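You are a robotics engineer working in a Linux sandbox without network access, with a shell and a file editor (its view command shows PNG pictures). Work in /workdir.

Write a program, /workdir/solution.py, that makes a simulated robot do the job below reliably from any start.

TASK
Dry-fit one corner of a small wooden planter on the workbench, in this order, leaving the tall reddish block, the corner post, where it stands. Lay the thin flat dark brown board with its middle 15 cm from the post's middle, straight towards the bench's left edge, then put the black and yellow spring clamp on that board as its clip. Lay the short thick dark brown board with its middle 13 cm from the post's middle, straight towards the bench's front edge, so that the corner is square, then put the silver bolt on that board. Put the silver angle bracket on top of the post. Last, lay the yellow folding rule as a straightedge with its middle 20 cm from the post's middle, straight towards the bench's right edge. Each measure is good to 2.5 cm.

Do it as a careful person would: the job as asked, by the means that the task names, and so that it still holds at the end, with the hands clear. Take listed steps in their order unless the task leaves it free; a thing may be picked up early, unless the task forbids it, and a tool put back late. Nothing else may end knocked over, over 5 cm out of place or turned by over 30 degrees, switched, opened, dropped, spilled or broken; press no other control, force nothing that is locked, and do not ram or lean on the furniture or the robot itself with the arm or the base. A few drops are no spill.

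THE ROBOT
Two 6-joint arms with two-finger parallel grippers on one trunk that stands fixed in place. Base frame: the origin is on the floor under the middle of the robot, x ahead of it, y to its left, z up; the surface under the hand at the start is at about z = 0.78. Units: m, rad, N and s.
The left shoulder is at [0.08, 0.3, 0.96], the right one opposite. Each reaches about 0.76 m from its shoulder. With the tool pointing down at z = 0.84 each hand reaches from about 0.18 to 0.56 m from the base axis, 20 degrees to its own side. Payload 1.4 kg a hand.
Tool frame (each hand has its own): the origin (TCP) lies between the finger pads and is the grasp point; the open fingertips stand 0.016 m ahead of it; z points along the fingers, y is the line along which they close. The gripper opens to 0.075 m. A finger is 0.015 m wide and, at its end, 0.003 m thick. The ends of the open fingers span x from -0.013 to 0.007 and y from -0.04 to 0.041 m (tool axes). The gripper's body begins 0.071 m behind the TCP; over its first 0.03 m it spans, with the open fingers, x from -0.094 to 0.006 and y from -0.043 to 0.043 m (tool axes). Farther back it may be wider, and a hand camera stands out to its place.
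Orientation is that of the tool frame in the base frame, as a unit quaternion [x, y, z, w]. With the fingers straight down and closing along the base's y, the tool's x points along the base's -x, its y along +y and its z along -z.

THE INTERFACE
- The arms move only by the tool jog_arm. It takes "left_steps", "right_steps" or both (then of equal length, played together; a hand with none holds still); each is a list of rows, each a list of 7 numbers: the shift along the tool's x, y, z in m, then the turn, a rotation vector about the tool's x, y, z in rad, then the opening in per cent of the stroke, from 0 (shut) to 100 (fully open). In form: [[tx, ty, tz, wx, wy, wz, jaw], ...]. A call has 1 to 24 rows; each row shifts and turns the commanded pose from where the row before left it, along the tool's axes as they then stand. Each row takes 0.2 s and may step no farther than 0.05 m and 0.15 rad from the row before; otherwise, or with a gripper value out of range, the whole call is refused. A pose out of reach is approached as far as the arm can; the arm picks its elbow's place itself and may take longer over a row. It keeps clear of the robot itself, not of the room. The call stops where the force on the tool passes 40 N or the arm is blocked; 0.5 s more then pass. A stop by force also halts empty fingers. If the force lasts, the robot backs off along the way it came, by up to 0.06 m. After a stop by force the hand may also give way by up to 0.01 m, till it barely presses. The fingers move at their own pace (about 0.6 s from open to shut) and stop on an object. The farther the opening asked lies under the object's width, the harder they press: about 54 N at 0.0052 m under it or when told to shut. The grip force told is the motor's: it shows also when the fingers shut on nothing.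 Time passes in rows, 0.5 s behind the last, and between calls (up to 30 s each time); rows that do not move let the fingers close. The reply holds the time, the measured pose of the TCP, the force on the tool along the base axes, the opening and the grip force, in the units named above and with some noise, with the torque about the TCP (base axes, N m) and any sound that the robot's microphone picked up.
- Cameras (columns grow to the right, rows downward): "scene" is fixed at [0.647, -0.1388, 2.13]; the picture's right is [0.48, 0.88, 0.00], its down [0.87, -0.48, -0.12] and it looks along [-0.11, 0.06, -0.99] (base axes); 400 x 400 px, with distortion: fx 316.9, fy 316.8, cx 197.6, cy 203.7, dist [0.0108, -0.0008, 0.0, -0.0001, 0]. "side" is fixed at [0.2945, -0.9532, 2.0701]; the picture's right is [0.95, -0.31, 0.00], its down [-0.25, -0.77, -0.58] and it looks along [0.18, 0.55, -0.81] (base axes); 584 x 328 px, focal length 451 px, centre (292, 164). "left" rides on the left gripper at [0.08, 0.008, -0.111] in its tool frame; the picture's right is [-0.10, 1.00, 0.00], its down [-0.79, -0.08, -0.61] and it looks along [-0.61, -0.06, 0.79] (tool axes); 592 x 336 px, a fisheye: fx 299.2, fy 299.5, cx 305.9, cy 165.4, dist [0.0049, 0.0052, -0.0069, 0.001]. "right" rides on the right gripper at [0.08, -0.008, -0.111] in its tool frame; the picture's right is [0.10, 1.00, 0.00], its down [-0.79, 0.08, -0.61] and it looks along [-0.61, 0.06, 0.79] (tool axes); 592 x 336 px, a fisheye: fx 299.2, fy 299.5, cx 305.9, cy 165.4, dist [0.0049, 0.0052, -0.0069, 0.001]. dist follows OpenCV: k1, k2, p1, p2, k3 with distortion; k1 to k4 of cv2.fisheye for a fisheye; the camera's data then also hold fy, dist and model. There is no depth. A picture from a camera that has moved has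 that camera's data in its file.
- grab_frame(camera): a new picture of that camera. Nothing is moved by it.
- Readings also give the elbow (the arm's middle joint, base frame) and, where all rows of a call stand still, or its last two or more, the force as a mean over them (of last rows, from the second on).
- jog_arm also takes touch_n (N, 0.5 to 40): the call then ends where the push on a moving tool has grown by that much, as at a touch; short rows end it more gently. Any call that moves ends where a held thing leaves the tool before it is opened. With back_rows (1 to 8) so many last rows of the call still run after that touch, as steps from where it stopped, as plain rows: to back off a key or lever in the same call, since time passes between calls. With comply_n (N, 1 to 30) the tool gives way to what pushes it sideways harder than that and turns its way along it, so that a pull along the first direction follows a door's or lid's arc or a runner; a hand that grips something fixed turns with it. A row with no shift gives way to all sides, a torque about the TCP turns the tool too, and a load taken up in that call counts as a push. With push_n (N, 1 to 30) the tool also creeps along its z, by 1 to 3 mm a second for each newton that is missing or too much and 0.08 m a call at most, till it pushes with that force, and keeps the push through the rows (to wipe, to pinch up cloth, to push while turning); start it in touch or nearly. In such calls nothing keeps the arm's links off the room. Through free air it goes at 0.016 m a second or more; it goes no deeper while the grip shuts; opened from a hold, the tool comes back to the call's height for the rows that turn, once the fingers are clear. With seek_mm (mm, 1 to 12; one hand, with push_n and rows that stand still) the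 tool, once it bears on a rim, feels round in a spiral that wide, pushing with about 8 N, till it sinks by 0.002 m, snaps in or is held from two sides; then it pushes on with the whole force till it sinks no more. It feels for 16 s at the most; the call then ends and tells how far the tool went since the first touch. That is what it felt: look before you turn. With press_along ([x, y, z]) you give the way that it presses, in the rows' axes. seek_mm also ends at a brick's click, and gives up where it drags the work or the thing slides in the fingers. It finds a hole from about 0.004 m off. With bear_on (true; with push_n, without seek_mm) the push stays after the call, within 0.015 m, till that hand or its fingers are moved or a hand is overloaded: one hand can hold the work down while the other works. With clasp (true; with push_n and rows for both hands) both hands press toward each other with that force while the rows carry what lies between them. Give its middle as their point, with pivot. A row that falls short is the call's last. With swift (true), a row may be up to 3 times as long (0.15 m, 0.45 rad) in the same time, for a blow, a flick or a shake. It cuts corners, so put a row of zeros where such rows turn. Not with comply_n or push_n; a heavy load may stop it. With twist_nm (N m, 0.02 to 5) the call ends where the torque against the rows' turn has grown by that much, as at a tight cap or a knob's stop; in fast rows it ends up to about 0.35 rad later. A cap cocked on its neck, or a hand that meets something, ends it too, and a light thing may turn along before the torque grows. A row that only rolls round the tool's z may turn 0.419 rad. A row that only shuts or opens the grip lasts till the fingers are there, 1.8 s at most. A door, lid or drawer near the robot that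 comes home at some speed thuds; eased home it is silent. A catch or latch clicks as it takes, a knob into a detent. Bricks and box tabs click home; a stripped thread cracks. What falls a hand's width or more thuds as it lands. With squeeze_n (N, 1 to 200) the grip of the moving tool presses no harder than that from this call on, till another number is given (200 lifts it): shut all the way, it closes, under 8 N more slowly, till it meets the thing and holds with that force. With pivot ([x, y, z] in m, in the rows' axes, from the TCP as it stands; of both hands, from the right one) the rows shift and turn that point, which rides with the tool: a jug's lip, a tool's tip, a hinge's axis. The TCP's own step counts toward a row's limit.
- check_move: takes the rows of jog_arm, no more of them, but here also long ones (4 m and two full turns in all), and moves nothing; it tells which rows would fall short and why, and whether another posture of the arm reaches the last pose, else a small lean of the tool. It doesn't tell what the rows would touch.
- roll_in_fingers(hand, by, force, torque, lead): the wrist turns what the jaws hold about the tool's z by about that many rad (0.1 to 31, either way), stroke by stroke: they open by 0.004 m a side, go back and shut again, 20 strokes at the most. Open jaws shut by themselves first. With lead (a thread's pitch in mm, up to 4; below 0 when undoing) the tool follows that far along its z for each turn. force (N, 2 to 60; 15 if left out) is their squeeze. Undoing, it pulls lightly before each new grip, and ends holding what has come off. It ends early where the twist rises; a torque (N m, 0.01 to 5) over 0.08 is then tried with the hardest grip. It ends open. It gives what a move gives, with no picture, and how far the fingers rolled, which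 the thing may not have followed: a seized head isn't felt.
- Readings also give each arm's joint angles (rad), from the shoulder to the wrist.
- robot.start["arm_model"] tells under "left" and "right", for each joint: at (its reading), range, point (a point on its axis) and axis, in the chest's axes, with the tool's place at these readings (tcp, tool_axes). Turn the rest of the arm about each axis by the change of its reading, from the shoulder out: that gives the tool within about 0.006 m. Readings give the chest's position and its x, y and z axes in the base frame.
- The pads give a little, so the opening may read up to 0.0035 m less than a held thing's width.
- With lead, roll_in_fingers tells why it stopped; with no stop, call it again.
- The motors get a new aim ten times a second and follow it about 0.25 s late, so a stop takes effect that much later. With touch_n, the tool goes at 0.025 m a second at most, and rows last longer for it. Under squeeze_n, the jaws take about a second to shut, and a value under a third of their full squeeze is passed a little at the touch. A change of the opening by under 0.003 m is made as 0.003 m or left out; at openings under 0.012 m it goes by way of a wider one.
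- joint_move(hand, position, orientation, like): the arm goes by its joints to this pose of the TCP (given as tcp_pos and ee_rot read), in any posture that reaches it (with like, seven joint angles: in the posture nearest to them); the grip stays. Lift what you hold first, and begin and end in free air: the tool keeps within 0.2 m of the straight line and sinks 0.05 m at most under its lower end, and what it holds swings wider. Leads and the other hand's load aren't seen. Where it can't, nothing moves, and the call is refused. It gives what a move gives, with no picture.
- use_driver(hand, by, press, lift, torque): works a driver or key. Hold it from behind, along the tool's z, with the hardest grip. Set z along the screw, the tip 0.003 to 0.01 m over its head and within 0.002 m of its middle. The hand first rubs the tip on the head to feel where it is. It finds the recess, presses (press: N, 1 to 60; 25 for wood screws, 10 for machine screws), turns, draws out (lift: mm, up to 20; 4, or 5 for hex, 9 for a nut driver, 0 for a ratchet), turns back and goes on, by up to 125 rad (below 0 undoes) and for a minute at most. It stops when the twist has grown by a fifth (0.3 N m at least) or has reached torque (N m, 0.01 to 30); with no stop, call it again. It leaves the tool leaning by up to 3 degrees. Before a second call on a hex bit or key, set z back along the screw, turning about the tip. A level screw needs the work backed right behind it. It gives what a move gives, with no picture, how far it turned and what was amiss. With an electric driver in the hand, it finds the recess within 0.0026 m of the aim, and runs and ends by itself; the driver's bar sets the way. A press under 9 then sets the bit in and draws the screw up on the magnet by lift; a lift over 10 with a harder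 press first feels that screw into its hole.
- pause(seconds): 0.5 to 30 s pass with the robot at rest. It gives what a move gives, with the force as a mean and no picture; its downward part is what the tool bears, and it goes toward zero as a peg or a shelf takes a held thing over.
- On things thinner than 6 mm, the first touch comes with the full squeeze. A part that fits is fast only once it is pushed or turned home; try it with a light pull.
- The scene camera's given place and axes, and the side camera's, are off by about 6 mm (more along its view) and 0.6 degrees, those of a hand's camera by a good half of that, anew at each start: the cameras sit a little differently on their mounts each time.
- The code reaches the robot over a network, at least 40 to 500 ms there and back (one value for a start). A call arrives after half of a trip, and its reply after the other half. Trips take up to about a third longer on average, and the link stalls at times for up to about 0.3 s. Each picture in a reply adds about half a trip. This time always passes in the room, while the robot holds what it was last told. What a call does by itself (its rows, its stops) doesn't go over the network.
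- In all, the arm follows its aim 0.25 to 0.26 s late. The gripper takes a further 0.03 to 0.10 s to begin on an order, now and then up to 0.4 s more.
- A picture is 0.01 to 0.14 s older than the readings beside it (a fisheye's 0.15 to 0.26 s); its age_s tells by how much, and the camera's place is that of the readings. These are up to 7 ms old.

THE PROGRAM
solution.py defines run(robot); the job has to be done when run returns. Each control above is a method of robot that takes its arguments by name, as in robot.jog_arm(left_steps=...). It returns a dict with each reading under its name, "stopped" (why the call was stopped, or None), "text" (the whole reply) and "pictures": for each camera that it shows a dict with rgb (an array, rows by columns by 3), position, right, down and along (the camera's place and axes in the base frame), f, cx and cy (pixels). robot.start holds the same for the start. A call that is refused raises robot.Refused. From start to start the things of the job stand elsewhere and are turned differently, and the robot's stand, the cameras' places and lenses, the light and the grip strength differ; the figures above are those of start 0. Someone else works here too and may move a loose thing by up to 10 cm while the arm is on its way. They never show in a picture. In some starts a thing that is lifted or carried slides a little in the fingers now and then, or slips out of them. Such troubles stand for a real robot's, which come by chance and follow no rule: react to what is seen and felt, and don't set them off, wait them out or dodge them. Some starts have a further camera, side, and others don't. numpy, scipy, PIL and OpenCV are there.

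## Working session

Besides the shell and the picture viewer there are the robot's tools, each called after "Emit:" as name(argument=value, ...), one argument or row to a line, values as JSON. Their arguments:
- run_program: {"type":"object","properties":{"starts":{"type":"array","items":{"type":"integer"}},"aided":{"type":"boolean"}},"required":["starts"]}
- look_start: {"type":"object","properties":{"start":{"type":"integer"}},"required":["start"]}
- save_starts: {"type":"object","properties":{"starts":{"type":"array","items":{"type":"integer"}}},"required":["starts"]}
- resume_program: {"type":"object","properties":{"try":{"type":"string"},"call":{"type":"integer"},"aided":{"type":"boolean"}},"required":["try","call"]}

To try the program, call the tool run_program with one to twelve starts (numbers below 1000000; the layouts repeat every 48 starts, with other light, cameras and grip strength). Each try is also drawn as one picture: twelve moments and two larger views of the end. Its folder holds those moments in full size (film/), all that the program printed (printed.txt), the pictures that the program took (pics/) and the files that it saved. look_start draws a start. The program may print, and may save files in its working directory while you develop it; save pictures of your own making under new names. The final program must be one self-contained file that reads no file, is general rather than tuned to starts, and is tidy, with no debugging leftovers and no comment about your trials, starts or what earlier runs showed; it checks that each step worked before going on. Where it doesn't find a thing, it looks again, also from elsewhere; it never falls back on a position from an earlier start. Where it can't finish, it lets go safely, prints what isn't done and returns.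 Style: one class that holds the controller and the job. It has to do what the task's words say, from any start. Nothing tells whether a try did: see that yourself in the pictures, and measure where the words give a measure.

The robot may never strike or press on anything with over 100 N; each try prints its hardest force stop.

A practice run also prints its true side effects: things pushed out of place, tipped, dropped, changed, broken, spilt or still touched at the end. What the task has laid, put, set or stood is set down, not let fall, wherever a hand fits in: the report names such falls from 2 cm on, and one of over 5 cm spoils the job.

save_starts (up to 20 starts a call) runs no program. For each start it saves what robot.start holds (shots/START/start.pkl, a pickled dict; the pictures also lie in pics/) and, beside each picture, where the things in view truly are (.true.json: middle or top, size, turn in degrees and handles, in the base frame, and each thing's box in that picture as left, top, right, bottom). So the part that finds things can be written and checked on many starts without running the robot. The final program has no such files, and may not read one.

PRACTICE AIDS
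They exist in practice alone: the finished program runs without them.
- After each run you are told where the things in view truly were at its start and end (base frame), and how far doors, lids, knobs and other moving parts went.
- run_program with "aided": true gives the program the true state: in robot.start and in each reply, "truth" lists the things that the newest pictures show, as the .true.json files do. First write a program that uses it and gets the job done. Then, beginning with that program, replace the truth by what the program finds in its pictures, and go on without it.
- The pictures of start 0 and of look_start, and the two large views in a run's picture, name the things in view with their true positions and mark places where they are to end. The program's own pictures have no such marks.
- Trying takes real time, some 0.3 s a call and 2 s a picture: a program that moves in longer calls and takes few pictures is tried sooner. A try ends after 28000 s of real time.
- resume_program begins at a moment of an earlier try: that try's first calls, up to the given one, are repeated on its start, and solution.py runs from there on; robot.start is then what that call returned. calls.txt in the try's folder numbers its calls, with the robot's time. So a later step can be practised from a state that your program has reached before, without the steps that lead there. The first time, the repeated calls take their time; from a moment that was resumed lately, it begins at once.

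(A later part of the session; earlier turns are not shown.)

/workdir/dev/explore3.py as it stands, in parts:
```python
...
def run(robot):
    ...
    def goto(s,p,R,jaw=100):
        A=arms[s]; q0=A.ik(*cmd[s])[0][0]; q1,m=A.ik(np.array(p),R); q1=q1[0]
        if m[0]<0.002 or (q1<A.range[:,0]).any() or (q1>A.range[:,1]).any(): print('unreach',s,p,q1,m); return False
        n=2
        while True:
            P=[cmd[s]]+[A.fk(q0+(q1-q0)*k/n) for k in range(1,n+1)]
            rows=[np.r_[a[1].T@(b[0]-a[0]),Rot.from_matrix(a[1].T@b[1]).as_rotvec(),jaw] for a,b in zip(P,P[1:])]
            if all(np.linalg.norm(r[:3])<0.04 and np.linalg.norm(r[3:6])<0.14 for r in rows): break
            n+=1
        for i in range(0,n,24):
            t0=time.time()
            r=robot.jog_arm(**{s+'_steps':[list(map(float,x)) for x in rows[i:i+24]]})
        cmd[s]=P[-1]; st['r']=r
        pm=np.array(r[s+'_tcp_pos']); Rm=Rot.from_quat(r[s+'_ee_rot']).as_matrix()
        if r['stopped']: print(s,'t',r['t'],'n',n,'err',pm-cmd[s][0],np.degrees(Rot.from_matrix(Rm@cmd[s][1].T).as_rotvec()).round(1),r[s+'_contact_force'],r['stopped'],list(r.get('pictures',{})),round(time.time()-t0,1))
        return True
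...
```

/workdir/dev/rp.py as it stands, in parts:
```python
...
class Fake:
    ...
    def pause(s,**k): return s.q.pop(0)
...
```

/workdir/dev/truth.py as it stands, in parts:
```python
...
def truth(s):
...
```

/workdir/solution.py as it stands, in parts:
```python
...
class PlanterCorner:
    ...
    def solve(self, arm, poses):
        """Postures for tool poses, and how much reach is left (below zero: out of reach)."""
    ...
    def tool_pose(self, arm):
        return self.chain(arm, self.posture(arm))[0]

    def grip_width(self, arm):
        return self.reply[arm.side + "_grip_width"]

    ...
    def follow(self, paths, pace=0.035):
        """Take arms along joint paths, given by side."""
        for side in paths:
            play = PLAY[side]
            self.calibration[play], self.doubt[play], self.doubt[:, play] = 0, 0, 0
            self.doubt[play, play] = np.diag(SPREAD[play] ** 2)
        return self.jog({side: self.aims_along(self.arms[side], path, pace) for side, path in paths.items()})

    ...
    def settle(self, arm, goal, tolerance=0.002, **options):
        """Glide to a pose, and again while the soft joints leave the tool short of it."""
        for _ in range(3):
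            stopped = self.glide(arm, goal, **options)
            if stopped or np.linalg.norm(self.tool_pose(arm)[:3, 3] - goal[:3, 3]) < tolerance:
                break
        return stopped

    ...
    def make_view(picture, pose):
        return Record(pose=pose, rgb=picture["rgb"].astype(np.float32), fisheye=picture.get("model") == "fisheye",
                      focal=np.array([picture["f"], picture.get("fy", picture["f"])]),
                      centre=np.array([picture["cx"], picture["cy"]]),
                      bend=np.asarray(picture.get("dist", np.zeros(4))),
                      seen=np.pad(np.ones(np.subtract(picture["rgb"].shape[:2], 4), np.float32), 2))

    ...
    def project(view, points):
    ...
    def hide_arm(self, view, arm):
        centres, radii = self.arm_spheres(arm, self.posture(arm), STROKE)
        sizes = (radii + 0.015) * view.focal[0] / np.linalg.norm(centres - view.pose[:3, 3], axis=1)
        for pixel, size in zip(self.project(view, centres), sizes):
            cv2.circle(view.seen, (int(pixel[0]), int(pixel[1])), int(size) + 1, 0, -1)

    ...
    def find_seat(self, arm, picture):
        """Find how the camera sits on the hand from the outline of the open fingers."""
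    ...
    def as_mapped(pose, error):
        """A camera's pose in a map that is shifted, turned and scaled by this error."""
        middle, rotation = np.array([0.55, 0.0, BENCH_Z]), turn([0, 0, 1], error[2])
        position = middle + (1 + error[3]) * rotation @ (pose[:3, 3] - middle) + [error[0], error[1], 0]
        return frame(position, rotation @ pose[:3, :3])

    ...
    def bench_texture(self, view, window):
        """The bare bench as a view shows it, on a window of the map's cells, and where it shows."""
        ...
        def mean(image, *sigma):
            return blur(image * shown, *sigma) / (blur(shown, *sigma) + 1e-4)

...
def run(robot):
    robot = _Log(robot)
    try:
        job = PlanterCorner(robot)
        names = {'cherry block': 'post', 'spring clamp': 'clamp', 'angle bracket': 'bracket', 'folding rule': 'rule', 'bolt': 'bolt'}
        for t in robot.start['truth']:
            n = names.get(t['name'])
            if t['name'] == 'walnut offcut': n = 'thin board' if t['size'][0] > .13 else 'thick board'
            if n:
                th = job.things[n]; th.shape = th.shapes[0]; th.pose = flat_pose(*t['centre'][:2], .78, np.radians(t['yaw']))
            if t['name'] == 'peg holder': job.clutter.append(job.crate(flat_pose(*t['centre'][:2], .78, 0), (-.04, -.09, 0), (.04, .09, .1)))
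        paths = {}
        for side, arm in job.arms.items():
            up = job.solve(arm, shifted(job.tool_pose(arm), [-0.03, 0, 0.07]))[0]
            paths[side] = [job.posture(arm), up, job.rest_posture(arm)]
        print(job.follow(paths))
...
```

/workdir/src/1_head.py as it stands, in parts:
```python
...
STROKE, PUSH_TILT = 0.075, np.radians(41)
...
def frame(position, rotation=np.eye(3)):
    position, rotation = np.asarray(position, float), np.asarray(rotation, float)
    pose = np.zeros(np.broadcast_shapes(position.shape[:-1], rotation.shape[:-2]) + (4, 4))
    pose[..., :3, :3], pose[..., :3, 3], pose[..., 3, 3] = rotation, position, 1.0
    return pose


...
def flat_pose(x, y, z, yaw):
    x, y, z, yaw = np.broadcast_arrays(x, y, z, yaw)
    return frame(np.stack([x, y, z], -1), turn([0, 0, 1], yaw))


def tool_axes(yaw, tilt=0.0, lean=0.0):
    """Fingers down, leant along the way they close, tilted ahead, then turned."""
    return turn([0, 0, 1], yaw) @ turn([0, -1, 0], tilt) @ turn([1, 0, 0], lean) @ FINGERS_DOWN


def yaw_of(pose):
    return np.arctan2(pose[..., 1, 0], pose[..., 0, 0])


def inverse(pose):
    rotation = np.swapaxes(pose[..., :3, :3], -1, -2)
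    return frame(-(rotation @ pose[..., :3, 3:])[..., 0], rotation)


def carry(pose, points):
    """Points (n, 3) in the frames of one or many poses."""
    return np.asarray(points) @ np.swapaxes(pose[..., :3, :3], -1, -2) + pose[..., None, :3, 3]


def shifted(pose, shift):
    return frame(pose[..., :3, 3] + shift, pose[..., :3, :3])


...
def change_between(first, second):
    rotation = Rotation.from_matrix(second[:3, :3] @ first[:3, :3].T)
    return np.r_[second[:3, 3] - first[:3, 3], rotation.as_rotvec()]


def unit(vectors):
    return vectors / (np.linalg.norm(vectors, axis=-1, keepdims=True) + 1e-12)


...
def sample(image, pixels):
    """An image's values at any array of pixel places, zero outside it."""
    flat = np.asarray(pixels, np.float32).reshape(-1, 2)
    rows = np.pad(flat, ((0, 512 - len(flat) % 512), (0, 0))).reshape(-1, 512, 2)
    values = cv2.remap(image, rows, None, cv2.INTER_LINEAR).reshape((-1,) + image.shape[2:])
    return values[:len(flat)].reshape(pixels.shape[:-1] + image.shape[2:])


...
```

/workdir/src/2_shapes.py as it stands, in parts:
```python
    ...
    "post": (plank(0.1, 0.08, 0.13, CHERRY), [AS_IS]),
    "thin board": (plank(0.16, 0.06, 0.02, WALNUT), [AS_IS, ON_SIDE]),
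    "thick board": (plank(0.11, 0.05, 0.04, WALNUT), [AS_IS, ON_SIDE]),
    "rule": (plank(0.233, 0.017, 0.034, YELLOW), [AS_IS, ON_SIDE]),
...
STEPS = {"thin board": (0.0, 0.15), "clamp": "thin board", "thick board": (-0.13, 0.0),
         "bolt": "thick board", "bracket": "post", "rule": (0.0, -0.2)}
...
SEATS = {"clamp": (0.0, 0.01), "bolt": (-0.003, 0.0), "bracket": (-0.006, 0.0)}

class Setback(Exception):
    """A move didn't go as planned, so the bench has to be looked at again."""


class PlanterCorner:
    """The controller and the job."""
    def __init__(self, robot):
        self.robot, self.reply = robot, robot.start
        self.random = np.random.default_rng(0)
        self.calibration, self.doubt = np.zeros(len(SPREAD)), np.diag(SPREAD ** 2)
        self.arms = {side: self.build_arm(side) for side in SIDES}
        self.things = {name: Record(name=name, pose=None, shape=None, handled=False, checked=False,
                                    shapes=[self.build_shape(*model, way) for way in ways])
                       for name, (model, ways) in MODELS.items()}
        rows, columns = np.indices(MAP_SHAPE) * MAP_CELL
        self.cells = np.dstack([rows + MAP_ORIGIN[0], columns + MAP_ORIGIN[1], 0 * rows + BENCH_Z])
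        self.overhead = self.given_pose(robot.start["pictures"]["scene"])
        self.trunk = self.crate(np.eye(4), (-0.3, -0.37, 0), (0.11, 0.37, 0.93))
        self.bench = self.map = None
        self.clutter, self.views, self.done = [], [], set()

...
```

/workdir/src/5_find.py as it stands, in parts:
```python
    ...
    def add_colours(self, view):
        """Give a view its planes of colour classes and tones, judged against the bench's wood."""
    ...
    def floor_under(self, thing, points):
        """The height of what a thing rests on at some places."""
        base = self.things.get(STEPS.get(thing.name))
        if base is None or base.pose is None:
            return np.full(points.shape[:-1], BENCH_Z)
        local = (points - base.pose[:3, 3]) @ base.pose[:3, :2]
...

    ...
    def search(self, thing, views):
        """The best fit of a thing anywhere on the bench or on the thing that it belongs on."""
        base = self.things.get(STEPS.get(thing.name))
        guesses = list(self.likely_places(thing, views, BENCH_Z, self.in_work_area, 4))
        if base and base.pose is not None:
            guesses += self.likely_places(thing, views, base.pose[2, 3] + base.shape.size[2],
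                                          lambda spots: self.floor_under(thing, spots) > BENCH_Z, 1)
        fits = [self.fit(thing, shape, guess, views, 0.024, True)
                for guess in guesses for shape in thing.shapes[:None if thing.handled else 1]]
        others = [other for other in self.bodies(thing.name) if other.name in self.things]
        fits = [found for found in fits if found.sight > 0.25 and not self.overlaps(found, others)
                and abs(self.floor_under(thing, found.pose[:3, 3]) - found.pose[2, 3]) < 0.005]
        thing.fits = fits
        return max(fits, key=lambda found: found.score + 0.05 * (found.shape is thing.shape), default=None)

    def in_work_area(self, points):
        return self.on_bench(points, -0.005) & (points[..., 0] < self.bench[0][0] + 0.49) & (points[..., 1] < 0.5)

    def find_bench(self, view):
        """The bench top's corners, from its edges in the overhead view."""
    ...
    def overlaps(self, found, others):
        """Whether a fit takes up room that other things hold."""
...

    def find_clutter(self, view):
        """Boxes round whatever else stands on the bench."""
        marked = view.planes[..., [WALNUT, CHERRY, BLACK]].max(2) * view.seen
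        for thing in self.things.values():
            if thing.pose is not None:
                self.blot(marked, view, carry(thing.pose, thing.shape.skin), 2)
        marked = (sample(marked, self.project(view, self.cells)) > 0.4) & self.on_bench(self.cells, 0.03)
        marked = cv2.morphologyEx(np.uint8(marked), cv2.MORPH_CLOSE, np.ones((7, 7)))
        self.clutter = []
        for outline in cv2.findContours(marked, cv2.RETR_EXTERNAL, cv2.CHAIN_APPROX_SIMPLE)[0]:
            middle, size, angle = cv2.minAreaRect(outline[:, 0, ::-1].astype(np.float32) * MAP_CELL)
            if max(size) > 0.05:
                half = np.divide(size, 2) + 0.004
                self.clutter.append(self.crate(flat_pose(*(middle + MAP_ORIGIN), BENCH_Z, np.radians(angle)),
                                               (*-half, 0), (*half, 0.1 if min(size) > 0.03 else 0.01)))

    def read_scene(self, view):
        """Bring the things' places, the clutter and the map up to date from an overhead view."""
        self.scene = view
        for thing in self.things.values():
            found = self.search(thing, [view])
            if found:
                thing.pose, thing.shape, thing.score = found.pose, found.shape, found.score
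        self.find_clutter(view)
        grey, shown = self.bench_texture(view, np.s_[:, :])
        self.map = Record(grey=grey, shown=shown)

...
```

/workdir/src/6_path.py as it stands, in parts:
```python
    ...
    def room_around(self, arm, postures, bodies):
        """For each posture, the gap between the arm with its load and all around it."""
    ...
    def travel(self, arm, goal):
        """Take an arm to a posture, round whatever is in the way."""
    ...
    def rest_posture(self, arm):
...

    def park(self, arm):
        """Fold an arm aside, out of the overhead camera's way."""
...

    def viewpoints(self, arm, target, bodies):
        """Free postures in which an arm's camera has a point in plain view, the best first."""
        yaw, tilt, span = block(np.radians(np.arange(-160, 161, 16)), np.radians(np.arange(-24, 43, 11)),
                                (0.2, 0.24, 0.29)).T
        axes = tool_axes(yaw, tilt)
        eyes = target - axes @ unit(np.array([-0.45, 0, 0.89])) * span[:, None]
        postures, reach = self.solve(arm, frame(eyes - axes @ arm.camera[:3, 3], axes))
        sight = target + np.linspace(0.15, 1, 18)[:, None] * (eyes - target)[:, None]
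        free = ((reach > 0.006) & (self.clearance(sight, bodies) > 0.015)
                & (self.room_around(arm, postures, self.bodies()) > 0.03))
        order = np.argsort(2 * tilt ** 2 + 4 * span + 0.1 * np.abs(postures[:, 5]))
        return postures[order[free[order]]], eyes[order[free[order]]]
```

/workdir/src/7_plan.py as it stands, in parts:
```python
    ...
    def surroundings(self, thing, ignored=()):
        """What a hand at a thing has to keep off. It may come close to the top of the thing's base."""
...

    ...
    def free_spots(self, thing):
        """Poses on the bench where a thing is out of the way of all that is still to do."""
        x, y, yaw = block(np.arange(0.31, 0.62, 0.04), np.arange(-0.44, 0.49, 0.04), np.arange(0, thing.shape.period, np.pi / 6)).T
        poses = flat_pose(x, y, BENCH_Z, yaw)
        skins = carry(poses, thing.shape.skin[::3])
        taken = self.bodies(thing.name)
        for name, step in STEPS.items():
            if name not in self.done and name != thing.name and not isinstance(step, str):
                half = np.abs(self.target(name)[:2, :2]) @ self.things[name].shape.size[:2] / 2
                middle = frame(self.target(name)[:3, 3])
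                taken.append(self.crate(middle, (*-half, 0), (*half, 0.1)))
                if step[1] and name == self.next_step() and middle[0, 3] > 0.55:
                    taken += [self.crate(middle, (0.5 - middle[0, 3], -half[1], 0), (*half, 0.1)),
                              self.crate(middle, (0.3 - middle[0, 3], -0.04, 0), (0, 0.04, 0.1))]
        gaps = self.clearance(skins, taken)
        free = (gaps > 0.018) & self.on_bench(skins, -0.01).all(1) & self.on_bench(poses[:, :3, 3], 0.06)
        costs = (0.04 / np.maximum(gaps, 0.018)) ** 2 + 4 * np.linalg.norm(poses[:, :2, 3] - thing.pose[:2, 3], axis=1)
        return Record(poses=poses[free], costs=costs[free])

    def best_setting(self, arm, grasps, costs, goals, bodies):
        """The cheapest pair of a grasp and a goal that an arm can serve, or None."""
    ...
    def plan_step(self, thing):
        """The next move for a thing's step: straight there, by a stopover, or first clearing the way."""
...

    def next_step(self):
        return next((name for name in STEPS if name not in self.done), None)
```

```bash
cd /workdir
python - <<'E'
p='src/5_find.py'; s=open(p).read()
s=s[:s.index("    def read_scene")].rstrip()+"\n\n"
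old=s[s.index("        fits = [self.fit(thing, shape, guess, views, 0.024, True)"):s.index("    def in_work_area")]
new='''        if thing.pose is not None:
            guesses = [thing.pose] + [guess for guess in guesses if gap_between(guess, thing.pose) > 0.012]
        return self.best_fit(thing, guesses, views)

    def best_fit(self, thing, guesses, views):
        """The best fit of a thing near some places, however it is turned, or None."""
        fits = [self.fit(thing, shape, guess, views, 0.024, True)
                for guess in guesses for shape in thing.shapes[:None if thing.upset else 1]]
        others = [other for other in self.bodies(thing.name) if other.name in self.things]
        fits = [found for found in fits if found.sight > 0.25 and not self.overlaps(found, others)
                and abs(self.floor_under(thing, found.pose[:3, 3]) - found.pose[2, 3]) < 0.005]
        if not fits:
            return None
        best = max(fits, key=lambda found: found.score + 0.05 * (found.shape is thing.shape))
        return max(best, self.fit(thing, best.shape, best.pose, views, 0.024), key=lambda found: found.score)

'''
s=s.replace(old,new)
open(p,'w').write(s)
p='src/1_head.py'; s=open(p).read()
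s=s.replace('''def unit(vectors):''','''def gap_between(first, second):
    return np.linalg.norm(first[..., :3, 3] - second[..., :3, 3], axis=-1)


def unit(vectors):''')
open(p,'w').write(s)
p='src/2_shapes.py'; s=open(p).read()
s=s.replace("handled=False, checked=False","upset=False, checked=False, moves=0")
s=s.replace("""        self.bench = self.map = None
        self.clutter, self.views, self.done = [], [], set()""","""        self.bench = self.map = self.scene = None
        self.clutter, self.done = [], set()""")
s=s.replace('''

class Setback''','''
# Where the left hand goes to look over the bench (the right one mirrored): x, y, z, turn, tilt.
LOOKOUTS = [(0.4, 0.28, 0.97, -0.17, 0.0), (0.47, 0.26, 0.975, -1.66, 0.09),
            (0.41, 0.1, 0.98, 0.96, 0.09), (0.52, 0.18, 0.98, -0.35, 0.42)]


class Setback''')
open(p,'w').write(s)
p='src/7_plan.py'; s=open(p).read()
s=s.replace("if name not in self.done and name != thing.name and not isinstance(step, str):","if name not in self.done and not isinstance(step, str) and not name == thing.name == self.next_step():")
s=s[:s.index("    def next_step")]
open(p,'w').write(s)
E
cat > src/8_job.py <<'E'
    # ------------------------------------------------------------------ looking around

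    @staticmethod
    def adopt(thing, found, least, checked=False):
        """Believe a fit if it scores well enough, and else count the thing as lost."""
        if found and found.score > least:
            thing.pose, thing.shape, thing.checked = found.pose, found.shape, checked
        else:
            thing.pose, thing.checked = None, False

    def still_there(self, thing, view):
        """Whether an overhead view leaves a thing where a hand's camera saw it."""
        pixels = self.project(view, carry(thing.pose, thing.shape.skin))
        change = view.tones - self.scene.tones
        if np.abs(sample(change, pixels) - np.median(change, (0, 1))).mean() < 0.03:
            return True
        found = self.fit(thing, thing.shape, thing.pose, [view], 0.003)
        return found.sight < 0.25 or found.score > (0.28 if thing.name in SEATS else 0.45)

    def survey(self):
        """Fold the arms aside and read the things, the clutter and the map from above."""
        for arm in self.arms.values():
            self.park(arm)
        first, second = (self.robot.grab_frame(camera="scene")["pictures"]["scene"] for _ in range(2))
        view = self.make_view(first, self.overhead)
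        view.rgb = (view.rgb + second["rgb"]) / 2
        for arm in self.arms.values():
            self.hide_arm(view, arm)
        if self.bench is None:
            self.find_bench(view)
        self.add_colours(view)
        for thing in self.things.values():
            holder = next((arm for arm in self.arms.values() if arm.held is thing), None)
            if holder:
                thing.pose = self.tool_pose(holder) @ holder.grasp
            elif not (thing.checked and self.still_there(thing, view)):
                self.adopt(thing, self.search(thing, [view]), 0.2)
        self.find_clutter(view)
        grey, shown = self.bench_texture(view, np.s_[:, :])
        self.scene, self.map = view, Record(grey=grey, shown=shown)

    def sweep(self, scatter=0.0):
        """Look over the bench with both hands, for the calibration and for the things hard to see from above."""
        views = [self.scene]
        for arm, lookout in product(self.arms.values(), LOOKOUTS):
            x, y, z, yaw, tilt = lookout + scatter * self.random.normal(0, [0.02, 0.04, 0.0, 0.4, 0.1])
            posture, reach = self.solve(arm, frame([x, y * arm.sign, z], tool_axes(yaw * arm.sign, tilt)))
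            if reach > 0.003 and self.room_around(arm, posture[None], self.bodies())[0] > 0.03:
                self.visit(arm, posture)
                views.append(self.look(arm))
        views = [view for view in views if view is self.scene or view.registered]
        for thing in self.things.values():
            if thing.pose is None or thing.name in SEATS:
                found = self.search(thing, views)
                self.adopt(thing, found, 0.2, thing.name in SEATS and found and found.score > 0.33)
            elif thing.name == "post":
                self.adopt(thing, self.fit(thing, thing.shape, thing.pose, views, 0.009), 0.2, True)

    def anchor_map(self):
        """Correct the overhead camera's pose by what the arms have found, so that the map lies in the base frame."""
        error = self.calibration[:4].copy()
        self.overhead = self.as_mapped(self.overhead, -error)
        self.bench = tuple(corner - error[:2] for corner in self.bench)
        for body in self.bodies():
            body.pose = self.as_mapped(body.pose, -error)
        self.doubt -= self.doubt[:, :4] @ np.linalg.solve(self.doubt[:4, :4], self.doubt[:4])
        self.calibration[:4] = self.doubt[:4] = self.doubt[:, :4] = 0

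    def inspect(self, thing):
        """Make sure of a thing's pose with a hand's camera, from several sides if need be."""
        target, views = thing.pose[:3, 3] + [0, 0, thing.shape.size[2] / 2], []
        blinds = [body for body in self.bodies(thing.name) if body.name != STEPS[thing.name]]
        for arm in sorted(self.arms.values(), key=lambda arm: np.linalg.norm(self.tool_pose(arm)[:3, 3] - target)):
            for posture, eye in zip(*self.viewpoints(arm, target, blinds)):
                if len(views) < 3 and all(np.linalg.norm(eye - view.pose[:3, 3]) > 0.08 for view in views):
                    self.visit(arm, posture)
                    views.append(self.look(arm))
                    found = self.best_fit(thing, [thing.pose], views)
                    if found and found.score > 0.45 - 0.05 * len(views):
                        return self.adopt(thing, found, 0.0, True)
        thing.upset = True
        self.adopt(thing, self.search(thing, views) if views else None, 0.38, True)
        if thing.pose is None:
            self.survey()
            self.sweep(1.0)
        raise Setback(f"the {thing.name} wasn't where it seemed to be")

    # ------------------------------------------------------------------ handling

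    def approach(self, arm, goal, way_in):
        """Take a hand to a pose in free air before a goal, and look from there."""
        self.visit(arm, self.solve(arm, shifted(goal, way_in))[0])
        return self.look(arm)

    def feel_to(self, arm, goal):
        """Glide to a pose while feeling for resistance. Returns how far short of it the tool stays."""
        short = np.inf
        for _ in range(4):
            stopped = self.glide(arm, goal, 0.005, touch_n=12.0)
            before, short = short, gap_between(self.tool_pose(arm), goal)
            if short < 0.002 or short > before - 0.0015 or stopped and short < 0.005:
                break
        return short

    def holds(self, arm):
        return abs(self.grip_width(arm) + 0.0015 - arm.width) < 0.002 + 0.18 * arm.width

    def pick(self, plan):
        arm, thing, grasps = plan.arm, plan.thing, plan.thing.shape.grasps
        arm.opening, arm.width, arm.choice = grasps.openings[plan.grasp], grasps.widths[plan.grasp], plan.grasp
        view = self.approach(arm, thing.pose @ grasps.poses[plan.grasp], plan.entry)
        found = self.fit(thing, thing.shape, thing.pose, [view], 0.009)
        if found.sight > 0.25:
            if found.score < 0.2:
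                thing.checked = False
                raise Setback(f"the {thing.name} isn't before the fingers")
            thing.pose = found.pose
        goal, thing.checked = thing.pose @ grasps.poses[plan.grasp], False
        self.settle(arm, shifted(goal, plan.entry))
        if self.feel_to(arm, goal) < 0.008:
            miss = (inverse(goal) @ self.tool_pose(arm))[:3, 3] * [1, 0, 1]
            self.set_fingers(arm, 0.0)
            if self.holds(arm):
                arm.held, arm.grasp = thing, inverse(grasps.holds[plan.grasp] @ frame(miss))
            else:
                self.set_fingers(arm, grasps.openings[plan.grasp])
        stopped = self.glide(arm, shifted(goal, plan.entry))
        if stopped or not arm.held or not self.holds(arm):
            thing.upset = True
            raise Setback(f"the {thing.name} wasn't taken")

    def put(self, plan):
        arm, thing = plan.arm, plan.arm.held
        goal = plan.goal @ inverse(arm.grasp)
        self.approach(arm, goal, plan.exit)
        self.settle(arm, shifted(goal, plan.exit))
        if not self.holds(arm):
            raise Setback(f"the {thing.name} has slipped out of the fingers")
        short = self.feel_to(arm, shifted(goal, [0, 0, -0.002]))
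        if short < 0.014:
            self.let_go(arm)
            thing.pose = flat_pose(*thing.pose[:2, 3], self.floor_under(thing, thing.pose[:3, 3]), yaw_of(thing.pose))
        self.glide(arm, shifted(goal, plan.exit))
        if arm.held:
            raise Setback(f"something is in the way of the {thing.name}")
        if thing.name in SEATS:
            self.inspect(thing)

    def let_go(self, arm):
        thing, arm.held = arm.held, None
        thing.pose = self.tool_pose(arm) @ arm.grasp
        self.set_fingers(arm, thing.shape.grasps.openings[arm.choice])

    def push(self, thing):
        """Push a plank that lies square before its target out to it with both fingertips. False if it can't be."""
        lane = self.lane(thing, self.bodies(thing.name))
        (back, aside), askew = self.misplacement(thing)
        index = round(-back / 0.01)
        if not 0 < index < len(lane.poses) or np.isinf(lane.pushing[index]) or abs(aside) > 0.011 or askew > 0.2:
            return False
        arm, start, rise = lane.arm, shifted(lane.tools[index + 2], [0, aside, 0]), [0, 0, 0.05]
        arm.opening = STROKE
        self.approach(arm, start, rise)
        self.settle(arm, shifted(start, rise))
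        if self.feel_to(arm, start) < 0.008:
            end = shifted(lane.tools[0], [0, aside, 0])
            for share in np.linspace(1, 0, index // 3 + 2)[1:]:
                if self.glide(arm, shifted(end, share * (start - end)[:3, 3]), 0.008):
                    break
            else:
                self.settle(arm, end)
        self.glide(arm, shifted(self.tool_pose(arm), [-0.012, 0, 0.004]))
        self.glide(arm, shifted(self.tool_pose(arm), [-0.015, 0, 0.05]))
        thing.pose = self.target(thing.name)
        return True

    def recover(self):
        """After a setback, find out whether a hand has lost what it held."""
        self.reply = self.robot.pause(seconds=1.0)
        for arm in self.arms.values():
            if arm.held and not self.holds(arm):
                arm.held.pose, arm.held.upset, arm.held = None, True, None
                self.glide(arm, shifted(self.tool_pose(arm), [-0.01, 0, 0.04]))

    def set_down(self, arm):
        """Put what a hand still holds where it belongs, or else on a free spot."""
        thing, grasps = arm.held, arm.held.shape.grasps
        bodies, costs = self.surroundings(thing), np.where(np.arange(len(grasps.costs)) == arm.choice, 0, np.inf)
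        choices = [self.goals(thing, bodies)] if thing.name == self.next_step() and thing.moves < 4 else []
        for goals in choices + [self.free_spots(thing)]:
            plan = self.best_setting(arm, grasps, costs, goals, bodies)
            if plan:
                return self.put(plan)
        raise Setback(f"there is no place for the {thing.name}")

    # ------------------------------------------------------------------ the job

    def misplacement(self, thing):
        """A plank's offset from its target, and by how much it is turned from it."""
        target = self.target(thing.name)
        return (thing.pose - target)[:2, 3], abs((yaw_of(thing.pose) - yaw_of(target) + np.pi / 2) % np.pi - np.pi / 2)

    def in_place(self, thing):
        """Whether a thing's step holds. What was passed or has been tried often isn't corrected for a trifle."""
        base = self.things[STEPS[thing.name] if thing.name in SEATS else "post"]
        if thing.pose is None or base.pose is None or any(arm.held is thing for arm in self.arms.values()):
            return False
        if thing.name in SEATS:
            seat = carry(inverse(base.pose) @ thing.pose, [(*SEATS[thing.name], 0)])[0]
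            return thing.checked and seat[2] > 0.01 and (np.abs(seat[:2]) < base.shape.size[:2] / 2 - 0.008).all()
        offset, askew = self.misplacement(thing)
        slack = 1.6 if thing.name in self.done or thing.moves > 3 else 1.0
        return np.linalg.norm(offset) < 0.012 * slack and askew < 0.14 * slack and thing.shape is thing.shapes[0]

    def next_step(self):
        return next((name for name in STEPS if name not in self.done), None)

    def work_on(self, thing):
        """Make the next move for a thing's step."""
        thing.moves += 1
        for arm in self.arms.values():
            if arm.held:
                return self.set_down(arm)
        if thing.pose is None or self.things["post"].pose is None:
            return self.sweep(1.0)
        if thing.name in SEATS and not thing.checked:
            self.inspect(thing)
            if self.in_place(thing):
                return None
        if thing.name not in SEATS and self.push(thing):
            return None
        plan = self.plan_step(thing)
        if plan is None:
            thing.checked = False
            raise Setback(f"no way was found to move the {thing.name}")
        if plan.thing.name in SEATS and not plan.thing.checked:
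            return self.inspect(plan.thing)
        self.pick(plan)
        return self.put(plan)

    def prepare(self):
        """Fold the arms, map the bench and calibrate the arms against the map."""
        for side, arm in self.arms.items():
            self.find_seat(arm, self.robot.start["pictures"][side])
        self.follow({side: [self.posture(arm), self.solve(arm, shifted(self.tool_pose(arm), [-0.03, 0, 0.07]))[0],
                            self.rest_posture(arm)] for side, arm in self.arms.items()})
        self.survey()
        try:
            self.sweep()
        finally:
            self.anchor_map()

    def run(self):
        self.prepare()
        for _ in range(40):
            try:
                self.survey()
                self.done = {name for name in STEPS if self.in_place(self.things[name])}
                name = self.next_step()
                if name is None or self.things[name].moves > 10:
                    break
                self.work_on(self.things[name])
            except Setback as setback:
                print(f"Setback: {setback}.")
                self.recover()
        left = [name for name in STEPS if name not in self.done]
        print("Not done: " + ", ".join(left) + "." if left else "All steps are done and measured.")


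def run(robot):
    PlanterCorner(robot).run()
E
python - <<'E'
p='/workdir/src/6_path.py'; s=open(p).read()
s=s.replace('''    def viewpoints(''','''    def visit(self, arm, goal):
        """Take an arm to a posture over the bench, with the other one out of its way."""
        self.park(next(other for other in self.arms.values() if other is not arm))
        self.travel(arm, goal)

    def viewpoints(''')
s=s.rstrip()+"\n\n"
open(p,'w').write(s)
E
cat > dev/dbg.py <<'E'


class _Log:
    def __init__(s, robot):
        s.r, s.start, s.Refused, s.calls, s.truth, s.t = robot, robot.start, robot.Refused, [], {}, 0
        s.note(robot.start)
    def note(s, out):
        names = {'cherry block': 'post', 'spring clamp': 'clamp', 'angle bracket': 'bracket', 'folding rule': 'rule', 'bolt': 'bolt'}
        s.t = out.get('t', s.t)
        for t in out.get('truth', []) or []:
            n = names.get(t['name'])
            if t['name'] == 'walnut offcut': n = 'thin board' if max(t['size']) > .135 else 'thick board'
            if n: s.truth[n] = t
    def __getattr__(s, name):
        def call(**k):
            out = getattr(s.r, name)(**k)
            s.calls.append((name, k, out)); s.note(out)
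            if out.get('stopped'): print('   [%d] STOP %s' % (len(s.calls), out['stopped']))
            return out
        return call
    def save(s):
        import pickle
        pickle.dump((s.start, s.calls), open('log.pkl', 'wb'))


class _Debug(PlanterCorner):
    def say(s, *a): print('[%d %.0fs]' % (len(s.robot.calls), s.robot.t), *a)
    def true(s, n):
        t = s.robot.truth.get(n)
        if t is None: return None
        p = flat_pose(*t['centre'][:2], t['centre'][2] - t['size'][2] / 2, np.radians(t['yaw']))
        return p @ frame([-0.002, -0.022, 0]) if n == 'clamp' else p
    def err(s, th, pose=None):
        pose = th.pose if pose is None else pose
        tp, post = s.true(th.name), s.true('post')
        if pose is None: return 'LOST'
        if tp is None or post is None or s.things['post'].pose is None: return '(%.3f %.3f %.0f)' % (*pose[:2, 3], np.degrees(yaw_of(pose)))
        d = (pose - tp)[:3, 3] - (0 if th.name == 'post' else (s.things['post'].pose - post)[:3, 3]); per = th.shape.period
        return '(%.0f %.0f %.0fd%s%s)' % (d[0] * 1e3, d[1] * 1e3, np.degrees((yaw_of(pose) - yaw_of(tp) + per / 2) % per - per / 2), ' z%.0f' % (d[2] * 1e3) if abs(d[2]) > .012 else '', ' S%d' % [x is th.shape for x in th.shapes].index(True) if th.shape is not th.shapes[0] else '')
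    def state(s): return ' '.join('%s%s%s' % (n[:5], '*' if th.checked else '', s.err(th)) for n, th in s.things.items())
    def survey(s):
        super().survey(); s.say('survey', s.state())
    def sweep(s, *a):
        super().sweep(*a); s.say('sweep ', s.state(), 'S', (s.calibration[:4] * 1e3).round(0))
    def adopt(s, th, found, least, checked=False):
        if checked or not found or found.score < .3: s.say('   adopt', th.name, found and '%.2f/%.2f %s' % (found.score, found.sight, s.err(th, found.pose) if th.shape else ''))
        return super().adopt(th, found, least, checked)
    def look(s, arm):
        before = s.tool_pose(arm); v = super().look(arm)
        s.say('   look', arm.side, 'reg' if v.registered else 'UNREGISTERED', ((s.tool_pose(arm) - before)[:3, 3] * 1e3).round(1), 'h%.0f' % ((v.pose[2, 3] - .78) * 1e3)); return v
    def fit(s, th, shape, guess, views, span, any_turn=False):
        f = super().fit(th, shape, guess, views, span, any_turn)
        if len(views) == 1 and views[0].fisheye and span < .02: s.say('   fit', th.name, '%.2f/%.2f' % (f.score, f.sight), 'was', s.err(th, guess), 'now', s.err(th, f.pose))
        return f
    def pick(s, p):
        g = p.thing.shape.grasps; T = p.thing.pose @ g.poses[p.grasp]
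        s.say('PICK', p.thing.name, p.arm.side, 'w%.0f open%.0f tilt%.0f' % (g.widths[p.grasp] * 1e3, g.openings[p.grasp] * 1e3, np.degrees(np.arcsin(-g.holds[p.grasp][2, 0]))), 'slant%.0f' % np.degrees(np.linalg.norm(change_between(g.poses[p.grasp], g.holds[p.grasp])[3:])), 'cost%.1f' % p.cost, 'at', T[:3, 3].round(3), 'entry', p.entry.round(3))
        super().pick(p)
    def put(s, p):
        s.say('PUT', p.arm.held.name, p.goal[:3, 3].round(3), 'yaw%.0f' % np.degrees(yaw_of(p.goal)), 'exit', p.exit.round(3)); super().put(p)
    def push(s, th):
        r = super().push(th)
        if r: s.say('PUSHED', th.name)
        return r
    def glide(s, arm, goal, *a, **k):
        r = super().glide(arm, goal, *a, **k)
        s.say('      %s' % ('feel' if k else 'glide'), ((s.tool_pose(arm) - goal)[:3, 3] * 1e3).round(1), 'F', np.round(s.reply[arm.side + '_contact_force'], 0), 'w%.1f' % (s.grip_width(arm) * 1e3)); return r
    def set_fingers(s, arm, opening, **k):
        r = super().set_fingers(arm, opening, **k)
        s.say('      fingers %.0f -> %.1f' % (opening * 1e3, s.grip_width(arm) * 1e3), 'N', s.reply[arm.side + '_grip_force'], 'F', np.round(s.reply[arm.side + '_contact_force'], 0)); return r


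def run(robot):
    robot = _Log(robot)
    try:
        _Debug(robot).run()
    finally:
        robot.save()
E
cat > dev/build.sh <<'E'
#!/bin/bash
cd /workdir; cat src/[0-9]_*.py > solution.py
[ "$1" = dbg ] && cat dev/dbg.py >> solution.py
python -m py_compile solution.py && wc -l solution.py
E
chmod +x dev/build.sh; dev/build.sh dbg; df -h /workdir | tail -1
```

```text
1519 solution.py
/dev/vda        252G  2.6G   79G   4% /
```

Emit:
run_program(
  starts=[13],
  aided=true,
)

```text
start 13: the program ran to its end; ended at 370 s after 188 calls; force stops 0; side effects: none; picture: runs/008_start13/film.png
truly, at the start (base frame, m): walnut offcut middle [0.346, 0.24, 0.79], turned -90.0 degrees; workbench top top [0.66, 0.11, 0.78], turned -90.0 degrees; spring clamp middle [0.589, 0.175, 0.792], turned -138.0 degrees; walnut offcut middle [0.376, -0.065, 0.8], turned 0.0 degrees; bolt middle [0.461, -0.325, 0.789], turned 165.0 degrees; angle bracket middle [0.567, -0.193, 0.81], turned -50.0 degrees; cherry block middle [0.55, -0.005, 0.845], turned -90.0 degrees; folding rule middle [0.358, -0.304, 0.797], turned -90.0 degrees; wood screw middle [0.656, 0.314, 0.809], turned -48.0 degrees; left bench drawer middle [0.525, 0.372, 0.645], slid to 0.0 (shut 0.0, open 0.36); peg holder middle [0.65, 0.382, 0.826], turned -85.0 degrees; wood screw middle [0.644, 0.45, 0.809], turned -85.0 degrees; right bench drawer middle [0.525, -0.153, 0.645], slid to 0.0 (shut 0.0, open 0.36); pencil middle [0.751, -0.43, 0.784], turned -90.0 degrees; wood screw middle [0.679, 0.598, 0.809], turned -47.0 degrees
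truly, at the end (base frame, m): walnut offcut middle [0.55, 0.147, 0.79], turned -89.0 degrees; workbench top top [0.66, 0.11, 0.78], turned -90.0 degrees; spring clamp middle [0.553, 0.131, 0.812], turned -178.0 degrees; walnut offcut middle [0.419, -0.004, 0.8], turned 0.0 degrees; bolt middle [0.416, -0.003, 0.829], turned 179.0 degrees; angle bracket middle [0.565, 0.007, 0.94], turned 30.0 degrees; cherry block middle [0.55, -0.005, 0.845], turned -90.0 degrees; folding rule middle [0.554, -0.196, 0.797], turned 89.0 degrees
truly, parts that move: left bench drawer slides from 0 (shut) to 360 (open) mm: 0 at the start, 0 to 0 on the way, 0 at the end; right bench drawer slides from 0 (shut) to 360 (open) mm: 0 at the start, 0 to 0 on the way, 0 at the end; clamp pad slides from -18 (shut) to 120 (open) mm: -0 at the start, -0 to -0 on the way, -0 at the end
s] PICK bracket right w40 open74 tilt36 slant0 cost2.5 at [ 0.535 -0.17   0.815] entry [0.    0.    0.035]
[146 298s]    look right reg [0.2 0.4 1. ] h121
[146 298s]    fit bracket 0.42/1.00 was (-1 -1 2d) now (-2 2 -1d)
[147 300s]       glide [ 0.8 -0.1 -1.7] F [-6. -4. -1.] w74.4
[148 302s]       feel [2.2 1.6 2.4] F [-7. -5.  1.] w74.4
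[149 302s]       feel [0.6 0.5 0.8] F [-6. -3.  2.] w74.4
[150 304s]       fingers 0 -> 39.0 N 50.1 F [-2. -1.  1.]
[151 305s]       glide [ -7.3  -2.6 -18. ] F [-1.  0. -3.] w39.0
[151 305s] PUT bracket [ 0.544 -0.001  0.91 ] yaw30 exit [0.    0.    0.035]
[154 310s]    look right reg [-0.1 -4.2  0. ] h246
[155 313s]       glide [0.1 0.2 1.8] F [4. 2. 2.] w39.0
[156 315s]       feel [7.9 5.4 4.7] F [6. 4. 3.] w39.0
   [157] STOP stopped in row 3 (right hand): the force on the tool changed by as much as was asked; the commanded pose now lies on the row's line, as far along as the tool got
[157 317s]       feel [8.3 5.3 4.3] F [-1. -1. -1.] w39.0
[158 318s]       fingers 74 -> 74.0 N 0.0 F [-0. -0.  0.]
[159 319s]       glide [-0.  -0.8  1.2] F [-8. -6. -4.] w74.0
[162 322s]    look right reg [-1.5 -1.9 -0.8] h284
[165 326s]    look right reg [-1.8 -0.4 -0.7] h312
[165 326s]    adopt bracket 0.36/1.00 (-4 -1 4d)
[168 332s] survey post*(-11 1 0d) thin (-1 -2 -0d) thick(-0 -1 1d) rule(-0 1 0d) clamp*(0 -2 1d) brack*(-4 -1 4d) bolt*(0 -0 1d)
[168 332s] PICK rule right w17 open51 tilt-6 slant0 cost1.6 at [ 0.347 -0.303  0.801] entry [0.    0.    0.035]
[171 342s]    look right reg [1.4 0.7 1.9] h182
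[171 342s]    fit rule 0.81/0.67 was (-0 1 0d) now (-1 6 0d)
[172 344s]       glide [0.7 0.5 0.6] F [ 2. -0.  0.] w51.0
[173 346s]       feel [-0.9  0.2 -0.5] F [ 0. -1.  1.] w51.0
[174 347s]       fingers 0 -> 16.5 N 50.0 F [-3. -2.  1.]
[175 348s]       glide [-5.3 -0.3 -7.8] F [-0.  0. -4.] w16.5
[175 348s] PUT rule [ 0.539 -0.204  0.78 ] yaw-90 exit [0.    0.    0.035]
[179 356s]    look right reg [1.2 0.9 0.2] h176
[180 358s]       glide [-0.9  0.6  0.8] F [-13.  -0.  -2.] w16.5
[181 360s]       feel [3.8 3.  9.4] F [-0.  0.  2.] w16.5
[182 362s]       feel [2.9 4.3 6.2] F [-3.  0.  3.] w16.5
[183 363s]       feel [3.6 4.1 4.9] F [4. 0. 5.] w16.5
[184 364s]       fingers 51 -> 51.5 N 0.1 F [ 1. -0.  2.]
[185 365s]       glide [ -9.6  -5.  -20.2] F [ 4. -0. -2.] w51.5
[188 369s] survey post*(-11 1 0d) thin (-1 -2 -0d) thick(0 -1 0d) rule(-1 0 -0d) clamp*(0 -2 1d) brack*(-4 -1 4d) bolt*(0 -0 1d)
All steps are done and measured.
```

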